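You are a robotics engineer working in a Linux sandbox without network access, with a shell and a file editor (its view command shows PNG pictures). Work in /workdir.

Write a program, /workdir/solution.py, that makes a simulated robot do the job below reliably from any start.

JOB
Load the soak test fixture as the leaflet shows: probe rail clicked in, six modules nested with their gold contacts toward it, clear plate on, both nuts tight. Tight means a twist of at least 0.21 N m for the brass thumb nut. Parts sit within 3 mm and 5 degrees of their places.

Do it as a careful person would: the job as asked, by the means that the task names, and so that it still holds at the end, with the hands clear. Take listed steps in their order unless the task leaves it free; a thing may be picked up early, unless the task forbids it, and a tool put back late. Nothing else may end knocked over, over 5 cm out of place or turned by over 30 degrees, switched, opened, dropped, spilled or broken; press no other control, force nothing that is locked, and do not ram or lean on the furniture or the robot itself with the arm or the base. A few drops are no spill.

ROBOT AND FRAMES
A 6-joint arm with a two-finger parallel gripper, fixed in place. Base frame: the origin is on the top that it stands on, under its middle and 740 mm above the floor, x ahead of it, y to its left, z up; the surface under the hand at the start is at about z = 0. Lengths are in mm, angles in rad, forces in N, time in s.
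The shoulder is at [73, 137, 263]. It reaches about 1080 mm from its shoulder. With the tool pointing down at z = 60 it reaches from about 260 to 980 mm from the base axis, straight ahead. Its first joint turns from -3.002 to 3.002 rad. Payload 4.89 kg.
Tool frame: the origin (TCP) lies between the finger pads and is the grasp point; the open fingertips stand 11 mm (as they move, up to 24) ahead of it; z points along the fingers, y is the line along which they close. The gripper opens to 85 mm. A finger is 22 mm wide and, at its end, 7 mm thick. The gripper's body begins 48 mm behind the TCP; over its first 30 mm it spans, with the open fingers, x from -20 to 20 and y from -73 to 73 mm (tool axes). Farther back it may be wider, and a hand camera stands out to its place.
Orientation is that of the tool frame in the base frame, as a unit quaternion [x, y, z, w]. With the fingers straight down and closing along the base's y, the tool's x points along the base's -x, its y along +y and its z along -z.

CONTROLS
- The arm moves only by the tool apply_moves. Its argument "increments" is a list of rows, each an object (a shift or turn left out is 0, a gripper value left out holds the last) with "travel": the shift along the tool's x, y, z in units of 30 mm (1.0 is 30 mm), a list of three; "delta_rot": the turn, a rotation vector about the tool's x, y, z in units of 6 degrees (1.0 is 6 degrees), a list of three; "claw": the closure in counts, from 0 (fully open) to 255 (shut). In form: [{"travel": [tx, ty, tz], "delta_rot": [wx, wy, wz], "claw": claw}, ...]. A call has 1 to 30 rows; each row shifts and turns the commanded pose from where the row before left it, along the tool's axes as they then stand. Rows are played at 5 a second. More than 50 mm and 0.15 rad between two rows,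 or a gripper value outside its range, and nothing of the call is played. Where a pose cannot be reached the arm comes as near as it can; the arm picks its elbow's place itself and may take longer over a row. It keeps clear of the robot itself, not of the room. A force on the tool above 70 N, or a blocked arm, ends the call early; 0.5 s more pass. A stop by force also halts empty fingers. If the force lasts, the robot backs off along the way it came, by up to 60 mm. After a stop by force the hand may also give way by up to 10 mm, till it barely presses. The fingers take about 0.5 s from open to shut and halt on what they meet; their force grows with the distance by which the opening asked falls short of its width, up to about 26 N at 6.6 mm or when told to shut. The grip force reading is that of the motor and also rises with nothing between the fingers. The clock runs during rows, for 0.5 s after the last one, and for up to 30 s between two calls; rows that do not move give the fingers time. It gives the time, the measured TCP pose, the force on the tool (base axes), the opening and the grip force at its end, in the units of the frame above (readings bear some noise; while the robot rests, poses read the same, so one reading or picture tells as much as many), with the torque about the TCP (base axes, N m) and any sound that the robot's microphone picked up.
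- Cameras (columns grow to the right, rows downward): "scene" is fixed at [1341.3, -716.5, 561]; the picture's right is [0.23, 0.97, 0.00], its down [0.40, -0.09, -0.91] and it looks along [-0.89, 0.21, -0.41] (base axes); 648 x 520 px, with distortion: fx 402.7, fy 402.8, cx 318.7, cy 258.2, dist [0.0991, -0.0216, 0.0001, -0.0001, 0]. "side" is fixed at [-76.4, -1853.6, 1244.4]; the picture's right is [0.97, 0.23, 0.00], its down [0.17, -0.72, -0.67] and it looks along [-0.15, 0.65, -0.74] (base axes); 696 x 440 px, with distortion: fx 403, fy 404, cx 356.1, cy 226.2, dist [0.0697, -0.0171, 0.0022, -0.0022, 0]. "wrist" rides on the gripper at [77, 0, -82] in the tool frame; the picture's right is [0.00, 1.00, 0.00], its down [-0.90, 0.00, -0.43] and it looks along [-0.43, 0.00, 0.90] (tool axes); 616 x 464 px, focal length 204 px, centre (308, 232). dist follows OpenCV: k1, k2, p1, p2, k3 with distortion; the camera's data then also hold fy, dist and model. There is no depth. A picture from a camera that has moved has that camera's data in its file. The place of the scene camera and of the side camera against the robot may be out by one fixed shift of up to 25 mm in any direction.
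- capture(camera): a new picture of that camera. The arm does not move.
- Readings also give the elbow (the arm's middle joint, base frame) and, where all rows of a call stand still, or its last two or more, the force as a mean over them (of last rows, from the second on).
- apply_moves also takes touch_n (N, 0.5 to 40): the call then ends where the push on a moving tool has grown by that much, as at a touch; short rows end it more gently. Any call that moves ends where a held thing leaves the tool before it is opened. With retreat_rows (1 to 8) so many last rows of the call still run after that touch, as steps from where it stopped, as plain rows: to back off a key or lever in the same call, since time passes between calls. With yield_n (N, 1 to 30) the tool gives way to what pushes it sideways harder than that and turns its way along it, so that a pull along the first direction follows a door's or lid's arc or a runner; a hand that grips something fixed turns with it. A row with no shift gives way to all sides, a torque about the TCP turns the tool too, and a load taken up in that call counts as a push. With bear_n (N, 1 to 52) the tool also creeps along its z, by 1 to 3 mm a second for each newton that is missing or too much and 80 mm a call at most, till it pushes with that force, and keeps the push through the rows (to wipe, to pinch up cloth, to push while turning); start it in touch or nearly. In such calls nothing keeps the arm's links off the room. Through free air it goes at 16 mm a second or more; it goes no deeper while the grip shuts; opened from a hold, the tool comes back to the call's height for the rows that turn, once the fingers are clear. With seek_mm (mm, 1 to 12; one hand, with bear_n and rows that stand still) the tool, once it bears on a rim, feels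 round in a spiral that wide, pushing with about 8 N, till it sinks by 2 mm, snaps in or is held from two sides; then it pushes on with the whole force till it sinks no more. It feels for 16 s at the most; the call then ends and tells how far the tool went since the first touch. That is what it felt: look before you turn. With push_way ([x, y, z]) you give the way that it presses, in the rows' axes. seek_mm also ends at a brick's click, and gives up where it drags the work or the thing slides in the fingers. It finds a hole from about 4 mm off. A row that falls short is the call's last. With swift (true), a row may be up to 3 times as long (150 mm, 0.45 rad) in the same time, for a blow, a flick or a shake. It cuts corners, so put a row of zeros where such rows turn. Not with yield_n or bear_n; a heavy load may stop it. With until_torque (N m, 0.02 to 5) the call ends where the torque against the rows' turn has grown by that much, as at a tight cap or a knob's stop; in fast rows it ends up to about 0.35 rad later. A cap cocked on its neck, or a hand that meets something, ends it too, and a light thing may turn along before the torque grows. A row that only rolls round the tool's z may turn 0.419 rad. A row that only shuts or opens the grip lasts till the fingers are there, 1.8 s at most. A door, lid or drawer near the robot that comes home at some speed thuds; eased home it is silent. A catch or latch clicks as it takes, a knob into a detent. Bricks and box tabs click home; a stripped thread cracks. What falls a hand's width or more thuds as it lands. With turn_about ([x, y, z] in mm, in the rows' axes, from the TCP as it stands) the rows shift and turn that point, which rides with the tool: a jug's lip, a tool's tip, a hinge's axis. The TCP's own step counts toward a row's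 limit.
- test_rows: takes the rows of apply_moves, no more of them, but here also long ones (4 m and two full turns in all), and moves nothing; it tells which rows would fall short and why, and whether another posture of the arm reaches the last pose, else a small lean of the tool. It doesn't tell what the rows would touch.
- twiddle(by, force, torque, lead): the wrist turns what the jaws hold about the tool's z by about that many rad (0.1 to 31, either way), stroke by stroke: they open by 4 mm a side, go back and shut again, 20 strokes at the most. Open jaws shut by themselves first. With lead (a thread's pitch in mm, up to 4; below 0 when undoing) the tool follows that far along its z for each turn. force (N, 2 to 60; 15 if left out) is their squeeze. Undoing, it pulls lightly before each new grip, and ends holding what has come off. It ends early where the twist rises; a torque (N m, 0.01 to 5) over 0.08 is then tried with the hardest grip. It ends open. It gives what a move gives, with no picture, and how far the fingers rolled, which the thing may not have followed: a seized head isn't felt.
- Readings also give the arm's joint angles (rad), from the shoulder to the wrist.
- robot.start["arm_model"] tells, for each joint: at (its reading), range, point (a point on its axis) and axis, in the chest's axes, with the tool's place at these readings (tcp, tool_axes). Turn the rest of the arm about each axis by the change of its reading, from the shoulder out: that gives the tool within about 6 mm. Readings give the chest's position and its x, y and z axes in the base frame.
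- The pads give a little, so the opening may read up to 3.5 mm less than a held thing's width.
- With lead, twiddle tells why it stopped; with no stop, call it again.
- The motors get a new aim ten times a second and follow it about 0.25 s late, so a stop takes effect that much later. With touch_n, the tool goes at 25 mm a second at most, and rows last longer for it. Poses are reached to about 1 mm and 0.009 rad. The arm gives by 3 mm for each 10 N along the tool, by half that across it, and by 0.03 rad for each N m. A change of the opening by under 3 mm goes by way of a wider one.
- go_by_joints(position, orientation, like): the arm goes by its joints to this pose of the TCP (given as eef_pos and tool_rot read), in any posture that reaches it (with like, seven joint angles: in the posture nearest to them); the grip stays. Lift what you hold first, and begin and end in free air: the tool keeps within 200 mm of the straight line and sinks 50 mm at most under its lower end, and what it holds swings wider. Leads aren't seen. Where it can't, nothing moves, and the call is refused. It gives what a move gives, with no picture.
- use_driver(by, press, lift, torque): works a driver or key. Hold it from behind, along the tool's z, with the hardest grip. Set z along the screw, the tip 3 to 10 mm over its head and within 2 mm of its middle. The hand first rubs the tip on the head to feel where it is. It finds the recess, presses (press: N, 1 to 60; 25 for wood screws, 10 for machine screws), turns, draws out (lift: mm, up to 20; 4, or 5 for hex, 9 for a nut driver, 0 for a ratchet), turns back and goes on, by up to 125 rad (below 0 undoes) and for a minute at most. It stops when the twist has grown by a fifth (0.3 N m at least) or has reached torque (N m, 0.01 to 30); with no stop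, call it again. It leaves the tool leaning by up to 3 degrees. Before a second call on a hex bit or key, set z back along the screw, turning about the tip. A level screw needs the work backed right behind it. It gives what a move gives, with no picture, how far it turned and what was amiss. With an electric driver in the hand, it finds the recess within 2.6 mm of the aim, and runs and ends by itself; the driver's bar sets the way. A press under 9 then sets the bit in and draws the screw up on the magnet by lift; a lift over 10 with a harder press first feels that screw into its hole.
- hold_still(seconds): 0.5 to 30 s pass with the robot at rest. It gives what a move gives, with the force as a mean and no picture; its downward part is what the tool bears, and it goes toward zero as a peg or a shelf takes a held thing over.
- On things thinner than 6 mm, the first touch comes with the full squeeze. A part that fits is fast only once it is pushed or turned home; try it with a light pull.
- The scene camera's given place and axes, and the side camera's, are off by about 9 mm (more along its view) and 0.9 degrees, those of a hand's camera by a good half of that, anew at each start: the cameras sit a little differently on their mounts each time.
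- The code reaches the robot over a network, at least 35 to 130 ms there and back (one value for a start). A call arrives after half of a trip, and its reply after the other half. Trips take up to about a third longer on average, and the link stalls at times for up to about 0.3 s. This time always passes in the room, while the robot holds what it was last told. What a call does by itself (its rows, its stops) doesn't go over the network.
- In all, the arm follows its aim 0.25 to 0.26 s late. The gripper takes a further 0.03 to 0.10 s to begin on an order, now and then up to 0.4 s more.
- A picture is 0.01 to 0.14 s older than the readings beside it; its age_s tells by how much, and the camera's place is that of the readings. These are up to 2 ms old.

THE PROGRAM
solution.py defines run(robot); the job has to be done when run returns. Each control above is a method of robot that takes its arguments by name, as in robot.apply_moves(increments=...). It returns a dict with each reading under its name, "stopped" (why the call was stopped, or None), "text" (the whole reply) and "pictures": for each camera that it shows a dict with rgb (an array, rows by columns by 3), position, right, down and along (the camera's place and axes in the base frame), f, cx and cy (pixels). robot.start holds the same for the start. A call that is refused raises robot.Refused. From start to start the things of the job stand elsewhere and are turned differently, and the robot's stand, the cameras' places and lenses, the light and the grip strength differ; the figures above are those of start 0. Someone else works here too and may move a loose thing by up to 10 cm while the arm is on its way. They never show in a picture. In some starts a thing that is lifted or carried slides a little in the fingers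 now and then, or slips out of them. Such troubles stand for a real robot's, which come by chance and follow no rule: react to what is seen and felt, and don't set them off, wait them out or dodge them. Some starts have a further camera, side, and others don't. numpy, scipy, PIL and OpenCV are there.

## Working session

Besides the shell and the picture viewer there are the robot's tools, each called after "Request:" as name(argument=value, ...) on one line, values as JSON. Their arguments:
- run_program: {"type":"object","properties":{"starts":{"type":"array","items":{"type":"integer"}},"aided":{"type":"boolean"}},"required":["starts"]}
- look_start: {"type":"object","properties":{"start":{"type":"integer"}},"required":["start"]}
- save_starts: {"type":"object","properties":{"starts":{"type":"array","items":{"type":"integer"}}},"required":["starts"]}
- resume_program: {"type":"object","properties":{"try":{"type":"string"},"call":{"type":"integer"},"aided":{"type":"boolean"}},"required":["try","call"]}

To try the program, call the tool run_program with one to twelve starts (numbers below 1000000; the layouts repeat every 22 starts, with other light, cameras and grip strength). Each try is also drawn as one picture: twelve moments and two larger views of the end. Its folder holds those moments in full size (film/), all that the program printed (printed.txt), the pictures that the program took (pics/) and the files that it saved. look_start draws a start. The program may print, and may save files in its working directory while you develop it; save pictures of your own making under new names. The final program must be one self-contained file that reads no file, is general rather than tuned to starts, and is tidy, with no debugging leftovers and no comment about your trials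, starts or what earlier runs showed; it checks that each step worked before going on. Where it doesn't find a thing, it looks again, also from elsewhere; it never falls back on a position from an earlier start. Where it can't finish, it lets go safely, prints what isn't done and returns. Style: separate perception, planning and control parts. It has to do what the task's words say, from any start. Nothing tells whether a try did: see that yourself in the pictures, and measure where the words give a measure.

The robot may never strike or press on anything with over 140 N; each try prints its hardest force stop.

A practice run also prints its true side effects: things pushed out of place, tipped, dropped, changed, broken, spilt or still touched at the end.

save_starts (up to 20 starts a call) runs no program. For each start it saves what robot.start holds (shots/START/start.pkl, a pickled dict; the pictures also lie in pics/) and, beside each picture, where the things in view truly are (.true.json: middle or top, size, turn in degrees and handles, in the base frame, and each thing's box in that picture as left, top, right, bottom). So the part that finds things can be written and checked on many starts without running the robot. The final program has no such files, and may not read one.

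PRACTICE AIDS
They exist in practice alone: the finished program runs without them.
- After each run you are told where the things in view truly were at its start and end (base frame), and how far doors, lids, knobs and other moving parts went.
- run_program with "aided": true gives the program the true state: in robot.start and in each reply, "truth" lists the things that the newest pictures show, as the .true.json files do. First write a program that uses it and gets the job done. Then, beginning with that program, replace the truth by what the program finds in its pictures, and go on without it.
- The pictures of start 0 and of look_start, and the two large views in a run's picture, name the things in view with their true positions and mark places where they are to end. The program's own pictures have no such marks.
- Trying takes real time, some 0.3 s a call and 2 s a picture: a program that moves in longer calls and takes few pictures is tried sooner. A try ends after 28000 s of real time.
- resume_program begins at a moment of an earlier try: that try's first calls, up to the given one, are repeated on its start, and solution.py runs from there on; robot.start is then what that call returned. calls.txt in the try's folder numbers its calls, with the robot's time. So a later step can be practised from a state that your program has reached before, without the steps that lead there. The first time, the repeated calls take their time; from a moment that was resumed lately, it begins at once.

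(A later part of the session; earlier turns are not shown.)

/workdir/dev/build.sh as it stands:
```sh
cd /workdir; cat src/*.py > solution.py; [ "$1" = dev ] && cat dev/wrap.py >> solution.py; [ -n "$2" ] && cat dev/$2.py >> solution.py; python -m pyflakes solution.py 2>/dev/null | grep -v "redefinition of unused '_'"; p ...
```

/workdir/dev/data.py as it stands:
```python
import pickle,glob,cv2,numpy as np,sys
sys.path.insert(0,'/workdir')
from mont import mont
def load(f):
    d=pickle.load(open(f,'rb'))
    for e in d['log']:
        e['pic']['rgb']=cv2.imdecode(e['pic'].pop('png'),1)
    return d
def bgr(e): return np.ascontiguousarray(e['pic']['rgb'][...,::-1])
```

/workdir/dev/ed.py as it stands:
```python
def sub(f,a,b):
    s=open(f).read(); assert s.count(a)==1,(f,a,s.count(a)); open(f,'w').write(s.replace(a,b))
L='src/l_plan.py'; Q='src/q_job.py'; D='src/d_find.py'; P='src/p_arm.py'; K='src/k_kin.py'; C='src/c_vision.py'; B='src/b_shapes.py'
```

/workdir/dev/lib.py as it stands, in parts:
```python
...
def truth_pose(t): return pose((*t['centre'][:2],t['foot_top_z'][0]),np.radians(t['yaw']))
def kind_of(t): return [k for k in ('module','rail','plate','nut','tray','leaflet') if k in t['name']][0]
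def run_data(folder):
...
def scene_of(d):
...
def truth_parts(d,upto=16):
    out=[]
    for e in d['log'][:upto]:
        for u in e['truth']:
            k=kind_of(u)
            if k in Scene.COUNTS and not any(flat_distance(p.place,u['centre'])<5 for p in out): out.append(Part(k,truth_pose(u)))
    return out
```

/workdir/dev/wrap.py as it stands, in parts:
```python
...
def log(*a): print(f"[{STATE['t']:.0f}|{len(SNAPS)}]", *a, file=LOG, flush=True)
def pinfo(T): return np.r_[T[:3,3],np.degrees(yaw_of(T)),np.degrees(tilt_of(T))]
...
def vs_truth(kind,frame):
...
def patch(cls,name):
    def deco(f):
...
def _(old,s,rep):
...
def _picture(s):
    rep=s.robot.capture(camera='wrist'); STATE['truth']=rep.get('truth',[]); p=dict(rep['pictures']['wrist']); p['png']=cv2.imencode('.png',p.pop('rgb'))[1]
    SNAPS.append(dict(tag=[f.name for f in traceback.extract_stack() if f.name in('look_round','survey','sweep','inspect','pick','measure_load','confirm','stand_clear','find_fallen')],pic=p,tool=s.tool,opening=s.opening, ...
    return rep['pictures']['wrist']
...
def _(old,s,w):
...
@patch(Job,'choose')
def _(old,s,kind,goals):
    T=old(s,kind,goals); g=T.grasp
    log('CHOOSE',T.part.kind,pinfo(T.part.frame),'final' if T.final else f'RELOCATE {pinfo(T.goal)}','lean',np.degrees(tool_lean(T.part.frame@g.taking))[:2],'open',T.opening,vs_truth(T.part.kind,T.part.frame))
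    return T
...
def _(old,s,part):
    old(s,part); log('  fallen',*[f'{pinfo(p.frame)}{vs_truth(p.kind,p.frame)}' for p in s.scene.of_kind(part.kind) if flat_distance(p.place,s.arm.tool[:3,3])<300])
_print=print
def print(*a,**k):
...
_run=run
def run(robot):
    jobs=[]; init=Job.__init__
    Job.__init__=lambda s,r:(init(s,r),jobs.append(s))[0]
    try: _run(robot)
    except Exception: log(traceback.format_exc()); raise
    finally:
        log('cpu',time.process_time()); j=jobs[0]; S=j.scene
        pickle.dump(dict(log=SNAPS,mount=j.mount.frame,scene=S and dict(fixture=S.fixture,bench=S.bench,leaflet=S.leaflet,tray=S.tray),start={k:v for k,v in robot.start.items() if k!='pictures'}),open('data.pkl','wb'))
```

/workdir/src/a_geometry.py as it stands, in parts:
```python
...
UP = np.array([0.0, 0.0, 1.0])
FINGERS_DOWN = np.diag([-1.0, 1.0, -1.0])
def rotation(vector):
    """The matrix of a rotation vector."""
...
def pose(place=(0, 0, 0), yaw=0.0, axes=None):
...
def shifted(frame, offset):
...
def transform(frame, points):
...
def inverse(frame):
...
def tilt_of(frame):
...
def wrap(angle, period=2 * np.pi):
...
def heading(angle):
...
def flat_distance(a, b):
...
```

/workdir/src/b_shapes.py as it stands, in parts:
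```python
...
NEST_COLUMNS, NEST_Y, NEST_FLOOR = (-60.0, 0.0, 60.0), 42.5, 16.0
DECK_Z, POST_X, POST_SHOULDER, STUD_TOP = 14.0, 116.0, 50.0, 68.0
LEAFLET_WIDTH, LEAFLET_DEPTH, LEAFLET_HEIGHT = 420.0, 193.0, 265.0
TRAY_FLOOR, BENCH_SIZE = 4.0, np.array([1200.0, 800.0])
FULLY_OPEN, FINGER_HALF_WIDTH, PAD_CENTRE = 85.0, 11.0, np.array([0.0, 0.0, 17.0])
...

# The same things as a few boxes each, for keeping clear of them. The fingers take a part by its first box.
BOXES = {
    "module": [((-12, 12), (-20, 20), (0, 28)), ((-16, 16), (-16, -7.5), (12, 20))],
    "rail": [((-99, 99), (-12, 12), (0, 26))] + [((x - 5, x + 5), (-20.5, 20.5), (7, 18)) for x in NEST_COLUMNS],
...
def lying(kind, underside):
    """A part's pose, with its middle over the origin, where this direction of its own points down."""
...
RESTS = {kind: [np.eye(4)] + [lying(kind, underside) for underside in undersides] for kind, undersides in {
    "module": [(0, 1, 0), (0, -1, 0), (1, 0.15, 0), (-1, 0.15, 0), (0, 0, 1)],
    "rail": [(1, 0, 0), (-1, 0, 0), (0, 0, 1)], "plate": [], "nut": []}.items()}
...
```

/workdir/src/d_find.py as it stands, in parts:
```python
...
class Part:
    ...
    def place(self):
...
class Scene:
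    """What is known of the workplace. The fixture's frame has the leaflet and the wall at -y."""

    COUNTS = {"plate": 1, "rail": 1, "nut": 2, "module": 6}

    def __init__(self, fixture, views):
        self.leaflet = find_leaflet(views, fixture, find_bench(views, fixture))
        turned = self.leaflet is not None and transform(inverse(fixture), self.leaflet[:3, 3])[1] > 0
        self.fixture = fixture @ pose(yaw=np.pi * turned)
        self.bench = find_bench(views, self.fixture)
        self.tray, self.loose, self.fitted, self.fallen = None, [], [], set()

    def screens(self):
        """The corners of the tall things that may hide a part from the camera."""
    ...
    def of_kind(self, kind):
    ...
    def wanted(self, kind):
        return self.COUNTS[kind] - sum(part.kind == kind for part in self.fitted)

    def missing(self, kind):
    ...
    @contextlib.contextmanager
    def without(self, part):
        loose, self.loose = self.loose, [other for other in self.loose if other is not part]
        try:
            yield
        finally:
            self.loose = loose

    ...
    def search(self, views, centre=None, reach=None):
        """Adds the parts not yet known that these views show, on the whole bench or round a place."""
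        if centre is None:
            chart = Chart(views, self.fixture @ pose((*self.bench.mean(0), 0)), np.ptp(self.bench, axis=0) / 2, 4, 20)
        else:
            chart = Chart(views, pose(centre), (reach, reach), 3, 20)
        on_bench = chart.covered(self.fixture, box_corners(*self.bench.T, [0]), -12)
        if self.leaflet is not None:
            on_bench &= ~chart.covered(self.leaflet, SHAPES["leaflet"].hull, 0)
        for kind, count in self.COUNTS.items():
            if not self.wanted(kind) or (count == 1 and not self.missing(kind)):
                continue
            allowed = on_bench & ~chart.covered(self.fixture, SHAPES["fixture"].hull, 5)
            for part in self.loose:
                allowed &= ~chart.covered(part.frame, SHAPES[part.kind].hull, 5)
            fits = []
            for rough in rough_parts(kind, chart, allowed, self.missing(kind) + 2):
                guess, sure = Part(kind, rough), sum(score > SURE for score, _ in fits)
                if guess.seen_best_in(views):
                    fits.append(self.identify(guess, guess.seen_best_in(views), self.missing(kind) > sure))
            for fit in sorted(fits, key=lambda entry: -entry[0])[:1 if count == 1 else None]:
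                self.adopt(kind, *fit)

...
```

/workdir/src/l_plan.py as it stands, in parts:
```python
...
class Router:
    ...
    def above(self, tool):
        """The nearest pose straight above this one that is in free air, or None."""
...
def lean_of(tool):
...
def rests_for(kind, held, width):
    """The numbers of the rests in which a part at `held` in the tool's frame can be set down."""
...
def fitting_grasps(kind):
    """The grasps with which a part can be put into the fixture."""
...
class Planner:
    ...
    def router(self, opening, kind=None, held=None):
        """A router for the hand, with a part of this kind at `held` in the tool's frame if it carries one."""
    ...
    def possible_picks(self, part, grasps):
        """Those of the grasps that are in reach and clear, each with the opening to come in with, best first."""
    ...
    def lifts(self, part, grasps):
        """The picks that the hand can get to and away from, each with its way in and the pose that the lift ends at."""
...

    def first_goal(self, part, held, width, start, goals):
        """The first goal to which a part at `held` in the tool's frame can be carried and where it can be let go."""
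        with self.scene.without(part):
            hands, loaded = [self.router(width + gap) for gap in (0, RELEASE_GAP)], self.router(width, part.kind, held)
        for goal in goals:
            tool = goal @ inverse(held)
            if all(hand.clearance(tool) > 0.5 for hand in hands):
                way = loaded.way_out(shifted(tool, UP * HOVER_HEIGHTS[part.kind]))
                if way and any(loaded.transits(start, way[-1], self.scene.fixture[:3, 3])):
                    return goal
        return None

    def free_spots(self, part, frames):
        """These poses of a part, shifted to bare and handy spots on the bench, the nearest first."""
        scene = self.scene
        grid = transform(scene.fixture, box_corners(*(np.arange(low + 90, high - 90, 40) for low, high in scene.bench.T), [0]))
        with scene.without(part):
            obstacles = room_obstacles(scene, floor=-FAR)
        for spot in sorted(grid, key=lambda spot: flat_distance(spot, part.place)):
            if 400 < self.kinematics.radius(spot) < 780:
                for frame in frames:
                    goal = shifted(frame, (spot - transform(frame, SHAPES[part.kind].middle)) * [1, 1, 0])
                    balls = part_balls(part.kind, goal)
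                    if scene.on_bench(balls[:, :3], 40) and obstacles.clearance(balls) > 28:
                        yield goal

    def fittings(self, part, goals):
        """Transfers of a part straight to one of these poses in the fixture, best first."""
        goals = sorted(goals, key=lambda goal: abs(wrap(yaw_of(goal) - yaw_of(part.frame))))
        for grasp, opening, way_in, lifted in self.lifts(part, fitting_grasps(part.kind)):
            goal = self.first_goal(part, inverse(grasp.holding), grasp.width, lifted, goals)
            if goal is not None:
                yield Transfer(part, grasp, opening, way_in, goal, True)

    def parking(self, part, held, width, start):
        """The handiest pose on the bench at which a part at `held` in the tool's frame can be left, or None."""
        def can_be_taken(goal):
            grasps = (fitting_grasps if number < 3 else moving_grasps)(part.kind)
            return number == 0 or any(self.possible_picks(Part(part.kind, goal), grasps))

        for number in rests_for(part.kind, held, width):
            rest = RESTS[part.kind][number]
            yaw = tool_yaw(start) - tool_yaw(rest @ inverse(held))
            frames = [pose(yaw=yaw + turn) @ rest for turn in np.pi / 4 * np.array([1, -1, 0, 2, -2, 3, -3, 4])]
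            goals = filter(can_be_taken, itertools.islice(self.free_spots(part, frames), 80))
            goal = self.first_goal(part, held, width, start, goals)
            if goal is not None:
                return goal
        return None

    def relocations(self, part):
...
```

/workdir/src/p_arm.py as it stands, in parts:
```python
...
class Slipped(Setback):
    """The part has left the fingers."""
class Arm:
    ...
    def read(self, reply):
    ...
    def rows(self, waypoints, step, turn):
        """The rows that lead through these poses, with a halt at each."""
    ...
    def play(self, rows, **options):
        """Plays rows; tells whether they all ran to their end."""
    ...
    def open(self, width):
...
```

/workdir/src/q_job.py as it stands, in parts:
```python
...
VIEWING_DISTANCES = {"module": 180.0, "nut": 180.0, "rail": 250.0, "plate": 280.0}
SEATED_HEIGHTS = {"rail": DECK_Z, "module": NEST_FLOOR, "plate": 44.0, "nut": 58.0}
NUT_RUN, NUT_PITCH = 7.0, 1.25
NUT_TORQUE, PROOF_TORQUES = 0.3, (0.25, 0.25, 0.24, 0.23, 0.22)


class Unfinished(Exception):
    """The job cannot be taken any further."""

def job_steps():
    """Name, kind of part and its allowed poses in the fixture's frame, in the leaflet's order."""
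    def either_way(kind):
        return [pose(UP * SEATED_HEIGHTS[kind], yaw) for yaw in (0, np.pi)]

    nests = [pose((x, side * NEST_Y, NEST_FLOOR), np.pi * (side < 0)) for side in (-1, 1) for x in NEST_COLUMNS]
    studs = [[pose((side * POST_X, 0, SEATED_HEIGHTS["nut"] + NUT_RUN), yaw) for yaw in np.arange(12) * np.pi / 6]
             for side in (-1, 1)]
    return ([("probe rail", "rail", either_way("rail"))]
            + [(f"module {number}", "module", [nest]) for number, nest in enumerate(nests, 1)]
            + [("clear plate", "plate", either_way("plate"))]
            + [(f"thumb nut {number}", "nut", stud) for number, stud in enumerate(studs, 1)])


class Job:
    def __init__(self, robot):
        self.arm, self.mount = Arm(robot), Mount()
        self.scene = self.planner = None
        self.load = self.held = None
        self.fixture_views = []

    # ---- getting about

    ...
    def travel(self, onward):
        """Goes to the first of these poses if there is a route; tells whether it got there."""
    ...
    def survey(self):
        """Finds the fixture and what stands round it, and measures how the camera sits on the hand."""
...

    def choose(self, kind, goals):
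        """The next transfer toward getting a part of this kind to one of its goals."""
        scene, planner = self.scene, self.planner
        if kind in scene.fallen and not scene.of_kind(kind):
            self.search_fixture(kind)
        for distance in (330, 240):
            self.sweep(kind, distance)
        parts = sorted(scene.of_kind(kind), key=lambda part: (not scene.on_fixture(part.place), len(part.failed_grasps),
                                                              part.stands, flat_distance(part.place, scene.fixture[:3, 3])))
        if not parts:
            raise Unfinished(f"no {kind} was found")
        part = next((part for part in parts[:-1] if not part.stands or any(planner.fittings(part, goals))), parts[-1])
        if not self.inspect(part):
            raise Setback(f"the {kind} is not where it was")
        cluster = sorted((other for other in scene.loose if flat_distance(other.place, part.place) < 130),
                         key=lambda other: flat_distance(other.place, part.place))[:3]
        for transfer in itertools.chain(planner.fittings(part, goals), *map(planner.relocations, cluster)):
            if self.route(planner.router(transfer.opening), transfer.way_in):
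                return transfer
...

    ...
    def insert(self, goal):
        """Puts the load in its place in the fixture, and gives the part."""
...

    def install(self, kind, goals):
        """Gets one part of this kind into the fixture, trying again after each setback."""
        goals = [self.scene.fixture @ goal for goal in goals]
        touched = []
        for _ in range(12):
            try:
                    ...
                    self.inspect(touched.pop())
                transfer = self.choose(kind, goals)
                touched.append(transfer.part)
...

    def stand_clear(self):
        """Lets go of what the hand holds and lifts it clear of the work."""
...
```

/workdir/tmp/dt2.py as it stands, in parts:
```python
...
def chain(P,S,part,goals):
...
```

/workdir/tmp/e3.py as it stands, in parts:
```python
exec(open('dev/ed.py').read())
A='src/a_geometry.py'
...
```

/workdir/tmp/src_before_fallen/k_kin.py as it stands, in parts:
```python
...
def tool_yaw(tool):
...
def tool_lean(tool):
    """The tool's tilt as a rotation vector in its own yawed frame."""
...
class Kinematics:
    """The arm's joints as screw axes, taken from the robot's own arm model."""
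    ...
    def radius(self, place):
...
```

```bash
cd /workdir; cat > tmp/dt3.py <<'E'
import sys; sys.path.insert(0,'/workdir/dev')
from lib import *
exec(open('/workdir/tmp/dt2.py').read().split('print()\n')[1].split('for c in fixture_cases')[0])
ch=np.random.default_rng(0)
for f in ['030_start37','030_start43','030_start40']:
    d=run_data(f); S=scene_of(d); parts=truth_parts(d); P=Planner(Kinematics(d['start']),S)
    rail=[p for p in parts if p.kind=='rail'][0]; S.loose=parts; goals=[S.fixture@g for g in job_steps()[0][2]]
    for u in ((0,0,1),(0,1,-.8),(0,-1,0),(0,1,.6)):
        spot=next(P.free_spots(rail,[pose(yaw=ch.uniform(0,6))@lying('rail',u)])); rail.frame=spot
        print(f[-2:],u,*chain(P,S,rail,goals),flush=True)
E
export OMP_NUM_THREADS=1 OPENBLAS_NUM_THREADS=1; python tmp/dt3.py > tmp/o1 2>&1 & python dev/tp.py 0 > tmp/o0 2>&1; wait; python dev/tp.py 1 >> tmp/o0 2>&1; cat tmp/o1; grep -c . tmp/o0; grep -i "reloc\|fail\|NOROUTE\|Error" tmp/o0 | cut -c1-200
```

```text
37 (0, 0, 1) l30w24+20>90(1s) l45w24+20>fit(0s)
37 (0, 1, -0.8) l53w24+7>fit(1s)
37 (0, -1, 0) l30w26+20>90(1s) l30w24+20>90(11s) l30w24+20>90(6s) l45w24+20>fit(0s)
37 (0, 1, 0.6) l35w26+26>90(3s) l30w24+20>fit(0s)
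43 (0, 0, 1) l32w24+26>180(12s) l30w24+20>180(5s) l30w24+20>180(4s) l30w24+20>180(5s)
43 (0, 1, -0.8) l53w24+7>fit(2s)
43 (0, -1, 0) l30w26+20>90(1s) l45w26+20>90(4s) l30w24+20>90(8s) l45w24+20>fit(0s)
43 (0, 1, 0.6) l42w26+7>90(2s) l30w24+20>0(7s) l15w24+20>fit(0s)
40 (0, 0, 1) l30w24+20>90(1s) l45w24+20>fit(0s)
40 (0, 1, -0.8) l53w24+7>fit(0s)
40 (0, -1, 0) l30w26+20>90(2s) l30w24+20>90(9s) l45w24+20>fit(0s)
40 (0, 1, 0.6) l44w24+27>90(1s) l30w24+26>90(22s) l45w24+20>fit(0s)
14
7 13s r!reloc:63/23/422 r:0/20/223 m:0/20/223 m:0/20/221 m:0/20/223 m:0/20/223 m:30/20/421 m:0/20/223 p:15/20/223 n:0/20/221 n:0/20/221
19 7s r:30/20/423 m:0/20/221 m:0/20/221 m:0/20/221 m:0/20/221 m:0/20/223 m!reloc:15/20/221 m!reloc:15/20/221 m!reloc:15/20/221 p:15/20/221 n:0/20/223 n:0/20/221
10 5s r:0/20/223 m:0/20/221 m:0/20/223 m:0/20/221 m:0/20/223 m:0/20/221 m:0/20/221 p:30/20/423 n:0/20/221 n!reloc:15/20/221 n:0/20/221
```

```bash
cd /workdir; cat > tmp/dt4.py <<'E'
import sys; sys.path.insert(0,'/workdir/dev')
from lib import *
import pickle
d=run_data('030_start37'); S=scene_of(d); parts=truth_parts(d); P=Planner(Kinematics(d['start']),S)
rail=[p for p in parts if p.kind=='rail'][0]; S.loose=parts; goals=[S.fixture@g for g in job_steps()[0][2]]
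spot=next(P.free_spots(rail,[pose(yaw=.3)@RESTS['rail'][1]]))
for yaw in np.arange(8)*np.pi/4:
    rail.frame=pose(spot[:3,3]*[1,1,0],yaw)@RESTS['rail'][1]
    print(round(np.degrees(yaw)),len(list(P.possible_picks(rail,fitting_grasps('rail')))),len(list(P.lifts(rail,fitting_grasps('rail')))),len(list(P.fittings(rail,goals))),end=' | ')
print()
d,S=pickle.load(open('/workdir/tmp/scene19.pkl','rb')); K=Kinematics(d['start']); P=Planner(K,S); S.fallen=set(); S.fitted=[]
S.loose=[Part(kind_of(u),truth_pose(u)) for u in d['truth'] if kind_of(u) in S.COUNTS]
print([(p.kind,transform(inverse(S.fixture),p.place).round()[:2],round(K.radius(p.place))) for p in S.loose]); print(S.bench.round(),transform(inverse(S.fixture),S.leaflet[:3,3]))
for p in S.of_kind('module'): print(len(list(P.possible_picks(p,fitting_grasps('module')))),len(list(P.lifts(p,fitting_grasps('module')))),end=' | ')
E
python tmp/dt4.py
```

```text
0 8 6 4 | 45 10 10 8 | 90 9 9 7 | 135 0 0 0 | 180 0 0 0 | 225 10 10 8 | 270 10 10 8 | 315 2 1 0 | Traceback (most recent call last):
  File "/workdir/tmp/dt4.py", line 11, in <module>
    d,S=pickle.load(open('/workdir/tmp/scene19.pkl','rb')); K=Kinematics(d['start']); P=Planner(K,S); S.fallen=set(); S.fitted=[]
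                    ~~~~^^^^^^^^^^^^^^^^^^^^^^^^^^^^^^^^^
FileNotFoundError: [Errno 2] No such file or directory: '/workdir/tmp/scene19.pkl'
```

```bash
cd /workdir; cat > tmp/e4.py <<'E'
exec(open('dev/ed.py').read())
s=open(Q).read(); i=s.index('def job_steps():'); j=s.index('class Job:')
s=s[:i]+s[j:]
s=s.replace('''SEATED_HEIGHTS = {"rail": DECK_Z, "module": NEST_FLOOR, "plate": 44.0, "nut": 58.0}
NUT_RUN, NUT_PITCH = 7.0, 1.25
NUT_TORQUE, PROOF_TORQUES = 0.3, (0.25, 0.25, 0.24, 0.23, 0.22)
''','''NUT_PITCH, NUT_TORQUE, PROOF_TORQUES = 1.25, 0.3, (0.25, 0.25, 0.24, 0.23, 0.22)
NAMES = {"rail": "probe rail", "module": "module", "plate": "clear plate", "nut": "thumb nut"}
''')
s=s.replace('def choose(self, kind, goals):','def choose(self, kind):').replace('to one of its goals."""','into its place."""').replace('fittings(part, goals)','fittings(part)')
s=s.replace('''    def install(self, kind, goals):''','''    def install(self, kind):''').replace('''        goals = [self.scene.fixture @ goal for goal in goals]
''','').replace('self.choose(kind, goals)','self.choose(kind)')
i=s.index('def run(robot):')
s=s[:i]+'''def run(robot):
    job = Job(robot)
    steps = [(kind, NAMES[kind] + f" {number + 1}" * (len(places) > 1))
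             for kind, places in PLACES.items() for number in range(len(places))]
    try:
        job.survey()
        while steps:
            job.install(steps[0][0])
            print(f"Done: {steps.pop(0)[1]}.")
    except (Unfinished, Setback, robot.Refused) as reason:
        print(f"Stopped: {reason}. Not done: {', '.join(name for _, name in steps)}.")
    job.stand_clear()
'''
open(Q,'w').write(s)
sub(B,'''TRAY_FLOOR, BENCH_SIZE''','''PLATE_Z, PLATE_TOP, NUT_RUN = 44.0, 58.0, 7.0
TRAY_FLOOR, BENCH_SIZE''')
sub(B,'''

# The same things as a few boxes''','''
# The places in the fixture's frame, in the leaflet's order, each as the poses that a part may have there.
# A nut's place is where it meets the top of its stud.
PLACES = {
    "rail": [[pose(UP * DECK_Z, yaw) for yaw in (0, np.pi)]],
    "module": [[pose((x, side * NEST_Y, NEST_FLOOR), np.pi * (side < 0))] for side in (-1, 1) for x in NEST_COLUMNS],
    "plate": [[pose(UP * PLATE_Z, yaw) for yaw in (0, np.pi)]],
    "nut": [[pose((side * POST_X, 0, PLATE_TOP + NUT_RUN), yaw) for yaw in np.arange(12) * np.pi / 6] for side in (-1, 1)],
}

# The same things as a few boxes''')
sub(D,'''    COUNTS = {"plate": 1, "rail": 1, "nut": 2, "module": 6}

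''','')
sub(D,'''        return self.COUNTS[kind] - sum(part.kind == kind for part in self.fitted)
''','''        return len(PLACES[kind]) - sum(part.kind == kind for part in self.fitted)

    def next_place(self, kind):
        """The poses that the next part of this kind may have in the fixture."""
        return [self.fixture @ place for place in PLACES[kind][-self.wanted(kind)]]
''')
sub(D,'''        for kind, count in self.COUNTS.items():
            if not self.wanted(kind) or (count == 1 and not self.missing(kind)):
''','''        for kind in ("plate", "rail", "nut", "module"):
            single = len(PLACES[kind]) == 1
            if not self.wanted(kind) or (single and not self.missing(kind)):
''')
sub(D,'[:1 if count == 1 else None]','[:1 if single else None]')
sub(D,'''    def without(self, part):
        loose, self.loose = self.loose, [other for other in self.loose if other is not part]
''','''    def without(self, part, *instead):
        loose, self.loose = self.loose, [other for other in self.loose if other is not part] + list(instead)
''')
sub(L,'''    def fittings(self, part, goals):
        """Transfers of a part straight to one of these poses in the fixture, best first."""
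        goals = sorted(goals, key''','''    def fittings(self, part):
        """Transfers of a part straight to the next place for it in the fixture, best first."""
        goals = sorted(self.scene.next_place(part.kind), key''')
sub(L,'''        def can_be_taken(goal):
            grasps = (fitting_grasps if number < 3 else moving_grasps)(part.kind)
            return number == 0 or any(self.possible_picks(Part(part.kind, goal), grasps))

        for number in rests_for(part.kind, held, width):
            rest = RESTS[part.kind][number]
            yaw = tool_yaw(start) - tool_yaw(rest @ inverse(held))
            frames = [pose(yaw=yaw + turn) @ rest for turn in np.pi / 4 * np.array([1, -1, 0, 2, -2, 3, -3, 4])]
            goals = filter(can_be_taken, itertools.islice(self.free_spots(part, frames), 80))
            goal = self.first_goal(part, held, width, start, goals)
            if goal is not None:
                return goal
        return None
''','''        def can_be_fitted(goal):
            parked = Part(part.kind, goal)
            with self.scene.without(part, parked):
                return any(self.fittings(parked))

        for number in rests_for(part.kind, held, width):
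            rest = RESTS[part.kind][number]
            yaw = tool_yaw(start) - tool_yaw(rest @ inverse(held))
            frames = [pose(yaw=yaw + turn) @ rest for turn in np.pi / 4 * np.array([1, -1, 0, 2, -2, 3, -3, 4])]
            spots = self.reachable(part, held, width, start, itertools.islice(self.free_spots(part, frames), 160))
            first = next(spots, None)
            if first is not None:
                return next(filter(can_be_fitted, itertools.chain([first], itertools.islice(spots, 12))), first)
        return None
''')
sub(L,'''    def first_goal(self, part, held, width, start, goals):
        """The first goal to which a part at `held` in the tool's frame can be carried and where it can be let go."""
''','''    def reachable(self, part, held, width, start, goals):
        """The goals to which a part at `held` in the tool's frame can be carried and where it can be let go."""
''')
sub(L,'''                    return goal
        return None

    def free_spots''','''                    yield goal

    def free_spots''')
sub(L,'''            goal = self.first_goal(part, inverse(grasp.holding), grasp.width, lifted, goals)
            if goal is not None:
''','''            for goal in itertools.islice(self.reachable(part, inverse(grasp.holding), grasp.width, lifted, goals), 1):
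''')
sub('dev/wrap.py','''def _(old,s,kind,goals):
    T=old(s,kind,goals)''','''def _(old,s,kind):
    T=old(s,kind)''')
sub('dev/lib.py','if k in Scene.COUNTS','if k in PLACES')
E
python tmp/e4.py; bash dev/build.sh dev
cat > dev/tp.py <<'E'
from lib import *
import pickle
# offline planner test from truth
def chain(P,S,kind):
    out=[]
    for k in range(5):
        t0=time.time(); parts=sorted(S.of_kind(kind),key=lambda p:(p.stands,flat_distance(p.place,S.fixture[:3,3])))
        if not parts: return ['none']
        part=next((p for p in parts[:-1] if not p.stands or any(P.fittings(p))),parts[-1])
        cluster=sorted((o for o in S.loose if flat_distance(o.place,part.place)<130),key=lambda o:flat_distance(o.place,part.place))[:3]
        T=next(itertools.chain(P.fittings(part),*map(P.relocations,cluster)),None)
        if T is None: S.loose.remove(part); return out+[f'FAIL {kind}{part.place.round()}']
        g=T.grasp; part=T.part; dt=time.time()-t0
        out.append(f"{part.kind[0]}{np.degrees(lean_of(part.frame@g.taking)):.0f}"+('' if T.final else f"w{g.width:.0f}>{np.degrees(tilt_of(T.goal)):.0f}")+(f'({dt:.0f}s)' if dt>5 else ''))
        part.frame=T.goal
        if T.final: S.loose.remove(part); S.fitted.append(part); return out
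    return out+['LOOP']
if __name__=='__main__':
  for f in sorted(glob.glob('/workdir/runs/01[45]_start*/data.pkl'))[int(sys.argv[1])::2]:
    st=int(f.split('/')[-2].split('start')[1]); d,S=pickle.load(open(f'/workdir/tmp/scene{st}.pkl','rb'))
    P=Planner(Kinematics(d['start']),S)
    S.fallen=set(); S.loose=[Part(kind_of(u),truth_pose(u)) for u in d['truth'] if kind_of(u) in PLACES]
    S.tray=([truth_pose(u) for u in d['truth'] if kind_of(u)=='tray']+[None])[0]
    print(st,st%22,*[w for kind,pl in PLACES.items() for _ in pl for w in chain(P,S,kind)],flush=True)
E
cat > tmp/dt3.py <<'E'
import sys; sys.path.insert(0,'/workdir/dev')
from tp import *
ch=np.random.default_rng(0)
for f in ['030_start37','030_start43','030_start40']:
    d=run_data(f); print(f[-2:],end=': ')
    for u in ((0,0,1),(0,1,-.8),(0,-1,0),(0,1,.6)):
        S=scene_of(d); S.loose=truth_parts(d); P=Planner(Kinematics(d['start']),S); rail=S.of_kind('rail')[0]
        rail.frame=next(P.free_spots(rail,[pose(yaw=ch.uniform(0,6))@lying('rail',u)]))
        print(*chain(P,S,'rail'),end=' | ',flush=True)
    print()
E
export OMP_NUM_THREADS=1 OPENBLAS_NUM_THREADS=1; python tmp/dt3.py > tmp/o1 2>&1 & python dev/tp.py 0 > tmp/o0 2>&1; python dev/tp.py 1 >> tmp/o0 2>&1; wait; cat tmp/o1;  grep -i ">\|fail\|LOOP\|Error" tmp/o0 | cut -c1-200
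```

```text
2065 solution.py
37: r30w24>90 r45 | r53 | r30w26>90(7s) r45 | r35w26>90(16s) r30 | 
43: r32w24>90(13s) r45w24>90 r45w24>90 r45w24>90 r45w24>90 LOOP | r53 | r30w26>90(17s) r30 | r42w26>90 r45w26>90 r45 | 
40: r30w24>90 r45 | r53 | r30w26>90(17s) r30 | r44w24>90(20s) r30(8s) | 
29 7 r63w24>0 r0 m0 m0 m0 m0 m30 m0 p15 n0 n0
41 19 r30 m0 m0 m0 m0 m0 m15w40>0 m0 p15 n0 n0
32 10 r0 m0 m0 m0 m0 m0 m0 p30 n0 n15w28>0 n0
```

```bash
cd /workdir; cat > tmp/e5.py <<'E'
exec(open('dev/ed.py').read())
sub(L,'''        def can_be_fitted(goal):
            parked = Part(part.kind, goal)
            with self.scene.without(part, parked):
                return any(self.fittings(parked))
''','''        def is_handy(goal, directly):
            parked = Part(part.kind, goal)
            with self.scene.without(part, parked):
                return any(self.fittings(parked) if directly else self.lifts(parked, fitting_grasps(part.kind)))
''')
sub(L,'''            spots = self.reachable(part, held, width, start, itertools.islice(self.free_spots(part, frames), 160))
            first = next(spots, None)
            if first is not None:
                return next(filter(can_be_fitted, itertools.chain([first], itertools.islice(spots, 12))), first)
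''','''            spots = itertools.islice(self.free_spots(part, frames), 160)
            goals = list(itertools.islice(self.reachable(part, held, width, start, spots), 10))
            if goals:
                return next((goal for directly in (True, False) for goal in goals if is_handy(goal, directly)), goals[-1])
''')
E
python tmp/e5.py; export OMP_NUM_THREADS=1 OPENBLAS_NUM_THREADS=1; python tmp/dt3.py
cat > dev/drop.py <<'E'

# ---------------- practice: drop parts once, over the bench or the fixture, in random attitudes
DROPS={}
@patch(Job,'pick')
def _(old,s,T):
    old(s,T); k=T.part.kind; key=len(s.scene.fitted); F=s.scene.fixture; arm=s.arm
    CH=np.random.default_rng([key,int(abs(F[0,3]*977+F[1,3]*131))])
    if DROPS.get(key,0)<1 and T.final and CH.random()<(0.4 if k=='module' else 0.7):
        DROPS[key]=1; over=CH.random()<.6; tool=arm.tool
        for _ in range(40):
            amount={'plate':0.15}.get(k,0.5)*CH.random()
            if over: g=T.goal@inverse(s.held); g[:2,3]+=CH.normal(0,[8,25,50][CH.integers(3)],2)
            else: g=shifted(tool,(F[:3,3]-tool[:3,3])*[1,1,0]*CH.uniform(0,.6)); amount*=2
            g=s.router().above(pose(g[:3,3],tool_yaw(g)+CH.normal(0,.3)*over,rotation(np.r_[CH.normal(0,amount,2),0])@rotation(tool_lean(g))@FINGERS_DOWN))
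            if g is not None and s.travel([g]): break
        v=CH.choice([.1,10,25]); rows=arm.rows([shifted(arm.tool,3*v*heading(CH.uniform(0,6.3)))],v,.1); rows[0]['claw']=0
        log('DROP',k,'at',transform(inverse(F),arm.tool[:3,3]),np.degrees(tool_lean(arm.tool)),v)
        arm.held_width=None; arm.play(rows); raise Slipped('practice drop')
@patch(Job,'tighten')
def _(old,s,goal):
    if SHORT and len(s.scene.fitted)==9: raise Unfinished('short')
    return old(s,goal)
SHORT=True
E
python - <<'E'
exec(open('dev/ed.py').read())
sub('dev/wrap.py',"""    old(s,part); log('  fallen',*[f'{pinfo(p.frame)}{vs_truth(p.kind,p.frame)}' for p in s.scene.of_kind(part.kind) if flat_distance(p.place,s.arm.tool[:3,3])<300])""",
"""    before=list(s.scene.loose); old(s,part); log('  fallen',*[f'{pinfo(inverse(s.scene.fixture)@p.frame)}{vs_truth(p.kind,p.frame)}' for p in s.scene.loose if p not in before],'missing',s.scene.missing(part.kind))""")
sub('dev/wrap.py',"'find_fallen')]","'find_fallen','search_fixture')]")
E
bash dev/build.sh dev drop
```

```text
37: r30w24>90 r45 | r53 | r30w26>90(6s) r45 | r35w26>90(12s) r30 | 
43: r32w24>90 r45w24>90(6s) r30w24>90(9s) r45w24>90 r30w24>90(8s) LOOP | r53 | r30w26>90(12s) r30 | r42w26>90 r45w26>90 r45w26>90 r45w26>90 r45w26>90 LOOP | 
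40: r30w24>90 r45 | r53 | r30w26>90(15s) r30 | r44w24>90(20s) r30(6s) | 
2088 solution.py
```

```bash
cd /workdir; cat > tmp/dt4.py <<'E'
import sys; sys.path.insert(0,'/workdir/dev')
from tp import *
d=run_data('030_start43'); S=scene_of(d); S.loose=truth_parts(d); P=Planner(Kinematics(d['start']),S); rail=S.of_kind('rail')[0]
spots=list(itertools.islice(P.free_spots(rail,[RESTS['rail'][1]]),60))
for spot in spots[::8]:
    print(spot[:2,3].round(),end=': ')
    for yaw in np.arange(8)*np.pi/4:
        rail.frame=pose(spot[:3,3]*[1,1,0],yaw)@RESTS['rail'][1]
        print(len(list(P.possible_picks(rail,fitting_grasps('rail')))),len(list(P.lifts(rail,fitting_grasps('rail')))),int(any(P.fittings(rail))),sep='/',end=' ')
    print(flush=True)
E
export OMP_NUM_THREADS=1 OPENBLAS_NUM_THREADS=1; python tmp/dt4.py
```

```text
[  98. -430.]: 10/10/1 8/8/1 0/0/0 0/0/0 0/0/0 2/0/0 3/0/0 5/3/1 
[ 178. -430.]: 9/9/1 10/10/1 4/2/1 0/0/0 0/0/0 10/3/1 1/0/0 5/3/1 
[ -62. -390.]: 7/7/1 0/0/0 0/0/0 0/0/0 0/0/0 0/0/0 0/0/0 9/3/1 
[ -62. -510.]: 10/10/1 0/0/0 0/0/0 0/0/0 0/0/0 0/0/0 0/0/0 0/0/0 
[ -62. -550.]: 8/8/1 7/4/1 0/0/0 0/0/0 0/0/0 0/0/0 0/0/0 0/0/0 
[-142. -510.]: 7/7/1 0/0/0 0/0/0 0/0/0 0/0/0 0/0/0 0/0/0 0/0/0 
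[499. -31.]: 8/8/1 10/10/1 10/10/1 10/10/1 3/0/0 10/10/1 10/10/1 10/10/1 
[619. -31.]: 8/8/1 10/10/1 10/10/1 10/10/1 10/6/1 10/10/1 10/10/1 10/10/1 
```

```bash
cd /workdir; cat > tmp/e6.py <<'E'
exec(open('dev/ed.py').read())
sub(L,'''    def free_spots(self, part, frames):
        """These poses of a part, shifted to bare and handy spots on the bench, the nearest first."""''','''    def free_spots(self, part, frames, near):
        """These poses of a part, shifted to bare spots on the bench, the nearest to a place first."""''')
sub(L,'key=lambda spot: flat_distance(spot, part.place)):','key=lambda spot: flat_distance(spot, near)):')
sub(L,'''            spots = itertools.islice(self.free_spots(part, frames), 160)
''','''            near = self.kinematics.tool[:3, 3] if number else part.place
            spots = itertools.islice(self.free_spots(part, frames, near), 160)
''')
sub('tmp/dt3.py',"@lying('rail',u)]))","@lying('rail',u)],rail.place))")
E
python tmp/e6.py; export OMP_NUM_THREADS=1 OPENBLAS_NUM_THREADS=1; python tmp/dt3.py; bash dev/build.sh dev drop
```

```text
37: r30w24>90 r45 | r53 | r30w26>90 r45 | r35w26>90 r45 | 
43: r32w24>90 r45 | r53 | r30w26>90(8s) r30(5s) | r42w26>90 r45 | 
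40: r30w24>90 r45 | r53 | r30w26>90 r45 | r44w24>90(12s) r45 | 
2089 solution.py
```

Request:
run_program(starts=[67,68,69,70,71,72], aided=true)

```text
start 67: the program ran to its end; ended at 472 s after 277 calls; force stops 0; side effects: none; picture: runs/033_start67/film.png
truly, at the start (base frame, mm): silver sensor module middle [844.0, -385.0, 18.0], turned -128.0 degrees; silver sensor module middle [660.0, -118.0, 14.0], turned 54.0 degrees; silver sensor module middle [791.0, -117.0, 14.0], turned -135.0 degrees; silver sensor module middle [579.0, -107.0, 14.0], turned -128.0 degrees; silver sensor module middle [941.0, -386.0, 14.0], turned -140.0 degrees; silver sensor module middle [536.0, -444.0, 14.0], turned 33.0 degrees; clear hold-down plate middle [135.0, -271.0, 19.0], turned 179.0 degrees; white probe rail middle [307.0, -394.0, 13.0], turned -14.0 degrees; brass thumb nut middle [456.0, -170.0, 7.0], turned 27.0 degrees; brass thumb nut middle [520.0, -377.0, 7.0], turned 117.0 degrees; leaflet middle [504.0, -583.0, 133.0], turned 180.0 degrees
truly, at the end (base frame, mm): silver sensor module middle [844.0, -385.0, 18.0], turned -128.0 degrees; silver sensor module middle [660.0, -118.0, 14.0], turned 54.0 degrees; silver sensor module middle [791.0, -117.0, 14.0], turned -135.0 degrees; silver sensor module middle [579.0, -107.0, 14.0], turned -128.0 degrees; silver sensor module middle [941.0, -386.0, 14.0], turned -140.0 degrees; silver sensor module middle [569.0, -431.0, 14.0], turned -103.0 degrees; clear hold-down plate middle [135.0, -271.0, 19.0], turned 179.0 degrees; white probe rail middle [508.0, -319.0, 37.0], turned -24.0 degrees; brass thumb nut middle [456.0, -170.0, 7.0], turned 27.0 degrees; brass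 thumb nut middle [520.0, -377.0, 7.0], turned 117.0 degrees; leaflet middle [504.0, -583.0, 133.0], turned 180.0 degrees; pink antistatic tray middle [803.0, -340.0, 5.0], turned -175.0 degrees
Trying again: practice drop.
Trying again: the part slipped out of the fingers.
Trying again: there is no way to take the rail.
Trying again: there is no way to take the rail.
Trying again: there is no way to take the rail.
Trying again: there is no way to take the rail.
Trying again: there is no way to take the rail.
Trying again: there is no way to take the rail.
Trying again: there is no way to take the rail.
Trying again: there is no way to take the rail.
Trying again: there is no way to take the rail.
Stopped: the rail could not be put in. Not done: probe rail, module 1, module 2, module 3, module 4, module 5, module 6, clear plate, thumb nut 1, thumb nut 2.

start 68: the program ran to its end; ended at 506 s after 244 calls; force stops 0; side effects: none; picture: runs/033_start68/film.png
truly, at the start (base frame, mm): silver sensor module middle [686.0, -440.0, 14.0], turned -23.0 degrees; silver sensor module middle [602.0, -94.0, 14.0], turned -66.0 degrees; silver sensor module middle [964.0, -290.0, 14.0], turned 40.0 degrees; silver sensor module middle [726.0, -120.0, 14.0], turned -3.0 degrees; silver sensor module middle [801.0, -372.0, 18.0], turned 144.0 degrees; silver sensor module middle [673.0, -331.0, 18.0], turned -179.0 degrees; clear hold-down plate middle [130.0, -267.0, 19.0], turned 175.0 degrees; white probe rail middle [169.0, -387.0, 13.0], turned -177.0 degrees; brass thumb nut middle [541.0, -109.0, 7.0], turned 2.0 degrees; brass thumb nut middle [755.0, -470.0, 7.0], turned 53.0 degrees
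truly, at the end (base frame, mm): silver sensor module middle [686.0, -440.0, 14.0], turned -23.0 degrees; silver sensor module middle [602.0, -94.0, 14.0], turned -66.0 degrees; silver sensor module middle [964.0, -290.0, 14.0], turned 40.0 degrees; silver sensor module middle [726.0, -120.0, 14.0], turned -3.0 degrees; silver sensor module middle [801.0, -372.0, 18.0], turned 144.0 degrees; silver sensor module middle [673.0, -331.0, 18.0], turned -179.0 degrees; clear hold-down plate middle [130.0, -267.0, 19.0], turned 175.0 degrees; white probe rail middle [527.0, -276.0, 35.0], turned -145.0 degrees; brass thumb nut middle [541.0, -109.0, 7.0], turned 2.0 degrees; brass thumb nut middle [755.0, -470.0, 7.0], turned 53.0 degrees; leaflet middle [481.0, -579.0, 133.0], turned 180.0 degrees; pink antistatic tray middle [765.0, -330.0, 5.0], turned -180.0 degrees
Trying again: practice drop.
Trying again: the rail is not where it was.
Trying again: there is no way to take the rail.
Trying again: there is no way to take the rail.
Trying again: there is no way to take the rail.
Trying again: there is no way to take the rail.
Trying again: there is no way to take the rail.
Trying again: there is no way to take the rail.
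Trying again: there is no way to take the rail.
Trying again: there is no way to take the rail.
Trying again: there is no way to take the rail.
Trying again: there is no way to take the rail.
Stopped: the rail could not be put in. Not done: probe rail, module 1, module 2, module 3, module 4, module 5, module 6, clear plate, thumb nut 1, thumb nut 2.

start 69: the program ran to its end; ended at 1571 s after 881 calls; force stops 0; side effects: none; picture: runs/033_start69/film.png
truly, at the start (base frame, mm): silver sensor module middle [841.0, -303.0, 18.0], turned -137.0 degrees; silver sensor module middle [936.0, -202.0, 14.0], turned 115.0 degrees; silver sensor module middle [792.0, -115.0, 14.0], turned -143.0 degrees; silver sensor module middle [598.0, -63.0, 14.0], turned 175.0 degrees; silver sensor module middle [670.0, -126.0, 14.0], turned 145.0 degrees; silver sensor module middle [740.0, -348.0, 18.0], turned -114.0 degrees; clear hold-down plate middle [128.0, -295.0, 19.0], turned -39.0 degrees; white probe rail middle [528.0, -414.0, 13.0], turned 19.0 degrees; brass thumb nut middle [774.0, -474.0, 7.0], turned -145.0 degrees; brass thumb nut middle [549.0, -147.0, 7.0], turned -113.0 degrees; leaflet middle [480.0, -579.0, 133.0], turned -180.0 degrees
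truly, at the end (base frame, mm): 
Trying again: practice drop.
Trying again: the fingers missed the module.
Trying again: practice drop.
Trying again: practice drop.
Trying again: practice drop.
Trying again: there is no way to take the nut.
Trying again: there is no way to take the nut.
Trying again: there is no way to take the nut.
Trying again: there is no way to take the nut.
Trying again: there is no way to take the nut.
Trying again: there is no way to take the nut.
Trying again: there is no way to take the nut.
Trying again: there is no way to take the nut.
Trying again: there is no way to take the nut.
Trying again: there is no way to take the nut.
Trying again: there is no way to take the nut.
Stopped: the nut could not be put in. Not done: thumb nut 2.

start 70: the program ran to its end; ended at 1656 s after 972 calls; force stops 0; side effects: none; picture: runs/033_start70/film.png
truly, at the start (base frame, mm): silver sensor module middle [778.0, -217.0, 14.0], turned 38.0 degrees; silver sensor module middle [676.0, -394.0, 18.0], turned 111.0 degrees; silver sensor module middle [543.0, -123.0, 14.0], turned 137.0 degrees; silver sensor module middle [847.0, -190.0, 14.0], turned -109.0 degrees; silver sensor module middle [823.0, -394.0, 18.0], turned 50.0 degrees; silver sensor module middle [619.0, -159.0, 14.0], turned 179.0 degrees; clear hold-down plate middle [154.0, -495.0, 19.0], turned -79.0 degrees; white probe rail middle [455.0, -408.0, 13.0], turned -20.0 degrees; brass thumb nut middle [432.0, -163.0, 7.0], turned -27.0 degrees; brass thumb nut middle [778.0, -123.0, 7.0], turned -71.0 degrees; leaflet middle [480.0, -579.0, 133.0], turned 180.0 degrees
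truly, at the end (base frame, mm): silver sensor module middle [290.0, -350.0, 20.0], turned -120.0 degrees; silver sensor module middle [-3.0, -386.0, 14.0], turned 46.0 degrees; silver sensor module middle [480.0, -317.0, 30.0], turned -180.0 degrees; silver sensor module middle [847.0, -190.0, 14.0], turned -109.0 degrees; silver sensor module middle [823.0, -394.0, 18.0], turned 50.0 degrees; silver sensor module middle [420.0, -318.0, 30.0], turned -180.0 degrees; clear hold-down plate middle [154.0, -495.0, 19.0], turned -79.0 degrees; white probe rail middle [480.0, -275.0, 27.0], turned 0.0 degrees; brass thumb nut middle [432.0, -163.0, 7.0], turned -26.0 degrees; brass thumb nut middle [778.0, -123.0, 7.0], turned -71.0 degrees; leaflet middle [480.0, -579.0, 133.0], turned -180.0 degrees; pink antistatic tray middle [751.0, -357.0, 5.0], turned 172.0 degrees
Trying again: the part slipped out of the fingers.
Trying again: the part slipped out of the fingers.
Trying again: practice drop.
Trying again: the module is not where it was.
Trying again: the part slipped out of the fingers.
Trying again: practice drop.
Trying again: the fingers missed the module.
Trying again: the part slipped out of the fingers.
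Trying again: the part slipped out of the fingers.
Trying again: the part slipped out of the fingers.
Trying again: the part slipped out of the fingers.
Stopped: the module could not be put in. Not done: module 3, module 4, module 5, module 6, clear plate, thumb nut 1, thumb nut 2.

start 71: the program ran to its end; ended at 1358 s after 776 calls; force stops 0; side effects: none; picture: runs/033_start71/film.png
truly, at the start (base frame, mm): silver sensor module middle [825.0, -455.0, 14.0], turned 57.0 degrees; silver sensor module middle [547.0, -99.0, 14.0], turned -124.0 degrees; silver sensor module middle [742.0, -470.0, 14.0], turned 93.0 degrees; silver sensor module middle [758.0, -165.0, 14.0], turned -119.0 degrees; silver sensor module middle [936.0, -222.0, 14.0], turned 115.0 degrees; silver sensor module middle [561.0, -421.0, 14.0], turned -170.0 degrees; clear hold-down plate middle [182.0, -291.0, 19.0], turned -178.0 degrees; white probe rail middle [133.0, -486.0, 13.0], turned 57.0 degrees; brass thumb nut middle [412.0, -110.0, 7.0], turned -121.0 degrees; brass thumb nut middle [712.0, -102.0, 7.0], turned -141.0 degrees; leaflet middle [480.0, -579.0, 133.0], turned -180.0 degrees; pink antistatic tray middle [765.0, -330.0, 5.0], turned -180.0 degrees
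truly, at the end (base frame, mm): silver sensor module middle [480.0, -233.0, 30.0], turned 0.0 degrees; silver sensor module middle [480.0, -317.0, 30.0], turned 180.0 degrees; silver sensor module middle [420.0, -232.0, 30.0], turned 0.0 degrees; silver sensor module middle [541.0, -317.0, 30.0], turned -180.0 degrees; silver sensor module middle [540.0, -232.0, 30.0], turned 0.0 degrees; silver sensor module middle [420.0, -318.0, 30.0], turned -180.0 degrees; clear hold-down plate middle [553.0, 9.0, 19.0], turned 179.0 degrees; white probe rail middle [480.0, -275.0, 27.0], turned 0.0 degrees; brass thumb nut middle [412.0, -110.0, 7.0], turned -121.0 degrees; brass thumb nut middle [712.0, -102.0, 7.0], turned -141.0 degrees; leaflet middle [480.0, -579.0, 133.0], turned -180.0 degrees; pink antistatic tray middle [765.0, -330.0, 5.0], turned -180.0 degrees
Trying again: practice drop.
Trying again: practice drop.
Trying again: practice drop.
Trying again: the plate did not go into its place.
Trying again: the plate has been moved.
Trying again: the fingers missed the plate.
Trying again: the plate has been moved.
Trying again: the plate has been moved.
Trying again: the fingers missed the plate.
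Trying again: the fingers missed the plate.
Trying again: the plate has been moved.
Trying again: the fingers missed the plate.
Trying again: the fingers missed the plate.
Trying again: the fingers missed the plate.
Stopped: the plate could not be put in. Not done: clear plate, thumb nut 1, thumb nut 2.

start 72: the program ran to its end; ended at 1242 s after 692 calls; force stops 0; side effects: none; picture: runs/033_start72/film.png
truly, at the start (base frame, mm): silver sensor module middle [785.0, -274.0, 18.0], turned 4.0 degrees; silver sensor module middle [841.0, -374.0, 18.0], turned 110.0 degrees; silver sensor module middle [706.0, -285.0, 18.0], turned 140.0 degrees; silver sensor module middle [822.0, -127.0, 14.0], turned -55.0 degrees; silver sensor module middle [589.0, -405.0, 14.0], turned -33.0 degrees; silver sensor module middle [586.0, -112.0, 14.0], turned -83.0 degrees; clear hold-down plate middle [171.0, -265.0, 19.0], turned 179.0 degrees; white probe rail middle [270.0, -404.0, 13.0], turned 7.0 degrees; brass thumb nut middle [674.0, -196.0, 7.0], turned 13.0 degrees; brass thumb nut middle [505.0, -129.0, 7.0], turned -40.0 degrees
truly, at the end (base frame, mm): silver sensor module middle [420.0, -232.0, 30.0], turned 0.0 degrees; silver sensor module middle [540.0, -232.0, 30.0], turned 0.0 degrees; silver sensor module middle [540.0, -317.0, 30.0], turned 180.0 degrees; silver sensor module middle [480.0, -233.0, 30.0], turned 0.0 degrees; silver sensor module middle [420.0, -318.0, 30.0], turned -180.0 degrees; silver sensor module middle [480.0, -317.0, 30.0], turned 180.0 degrees; clear hold-down plate middle [479.0, -276.0, 63.0], turned -180.0 degrees; white probe rail middle [480.0, -275.0, 27.0], turned 0.0 degrees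; brass thumb nut middle [609.0, -151.0, 7.0], turned 16.0 degrees; brass thumb nut middle [364.0, -275.0, 65.0], turned -72.0 degrees; leaflet middle [483.0, -568.0, 133.0], turned -177.0 degrees; pink antistatic tray middle [765.0, -330.0, 5.0], turned -180.0 degrees
Trying again: the part slipped out of the fingers.
Trying again: practice drop.
Trying again: practice drop.
Trying again: practice drop.
Trying again: the part slipped out of the fingers.
Stopped: short. Not done: thumb nut 2.
```

```bash
cd /workdir; cat > dev/lg.sh <<'E'
# usage: lg.sh folder from to
sed -n "$2,$3p" /workdir/runs/$1/log.txt | tr -s ' ' | sed 's/\[ /[/g; s/ \]/]/g; s/the held thing left the tool; the commanded pose/LEFT/; s/Trying again: //' | cut -c1-${4:-150}
E
for s in 67 68; do echo == $s; bash dev/lg.sh 033_start$s 3 17; done; echo == 69; n=$(grep -n "DROP nut" runs/033_start69/log.txt | tail -1 | cut -d: -f1); bash dev/lg.sh 033_start69 $n $((n+7))
```

```text
== 67
[90|18] CHOOSE rail [306.2 -394.1 0. 165.5 0.] final lean [0. 0.] open 44.0 TRUTH d[-0.8 -0.1 0.] dyaw -0.5 tilt 0
[95|19] hover shows 1.00 sup 0.94 [-0.1 -0.3 0.] 
[101|19] grip 23.8 32.4 F [0.2 0.3 0.7] 
[107|19] DROP rail at [43.1 2.2 131.2] [8. 0.1 0.] 25.0
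[108|19] >> practice drop.
[121|22] fallen [-51.4 -237.4 16.6 0.8 85.2] TRUTH d[-79.8 -180.2 -19.3] dyaw 24.6 tilt 81 missing 0
[167|28] CHOOSE module [536.7 -444.2 0. 32.6 0.] RELOCATE [569.3 -431.2 0. -102.4 0.] lean [0. 0.] open 44.0 TRUTH d[0.8 -0.3 0.] dyaw -0.4 tilt 0
[187|29] hover shows 1.00 sup 0.70 [-0.1 -0.1 1.2] 
[197|29] grip 25.3 32.6 F [-0.3 0.6 2.] 
[199|29] ! LEFT [531.8, -437.4, 64.2] 0.0 
[199|29] >> the part slipped out of the fingers.
[216|32] fallen [56.1 -167.8 0. 32.5 0.] TRUTH d[0.3 -0. 0.] dyaw 0.3 tilt 0 missing 0
[252|38] CHOOSE module [535.7 -442.9 0. 31.9 0.] RELOCATE [569.3 -431.2 0. -103.1 0.] lean [0. 0.] open 44.0 TRUTH d[0.8 -0. 0.] dyaw -0.1 tilt 0
[272|39] hover shows 1.00 sup 0.74 [-0.2 -0.1 0.7] 
[278|39] grip 25.4 32.7 F [-0.2 -0.1 0.2] 
== 68
[89|18] CHOOSE rail [169.1 -386.2 0. 3. 0.] final lean [0. 0.] open 44.0 TRUTH d[0.1 0.8 0.] dyaw -0.0 tilt 0
[96|19] hover shows 1.00 sup 0.90 [0.4 -0.2 -0.] 
[102|19] grip 24.3 31.3 F [0.1 -0.1 1.] 
[109|19] DROP rail at [8.3 -20.8 148.9] [-4.3 -7.8 0.] 0.1
[110|19] >> practice drop.
[129|22] fallen [131.8 -201.1 15.4 1.7 57.1] TRUTH d[84.7 -210.6 -12.5] dyaw -33.3 tilt 100 missing 0
[170|28] >> the rail is not where it was.
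[208|32] >> there is no way to take the rail.
[235|36] >> there is no way to take the rail.
[270|40] >> there is no way to take the rail.
[307|44] >> there is no way to take the rail.
[330|48] >> there is no way to take the rail.
[364|52] >> there is no way to take the rail.
[385|56] >> there is no way to take the rail.
[418|60] >> there is no way to take the rail.
== 69
[983|126] DROP nut at [-116.7 3.2 121.3] [-8.9 -3.4 -0.] 10.0
[984|126] >> practice drop.
[1032|133] fallen missing 1
[1062|137] CHOOSE nut [774.5 -473.6 0. -10.6 0.] final lean [0. 0.] open 48.0 TRUTH d[0.5 0.4 0.] dyaw -0.0 tilt 0
[1066|138] hover shows 1.00 sup 0.63 [0.4 -0.4 -1.2] 
[1077|138] grip 27.6 26.7 F [0.3 0.1 0.2] 
[1087|139] held change [-0.5 0. -0.4] [0. 1.3 0.] o 27.6 TRUTH d[0.5 0.2 0.3] dyaw -0.0 tilt 1
[1094|139] push 6 went -5.4 True F [0.4 0.3 0.6]
```

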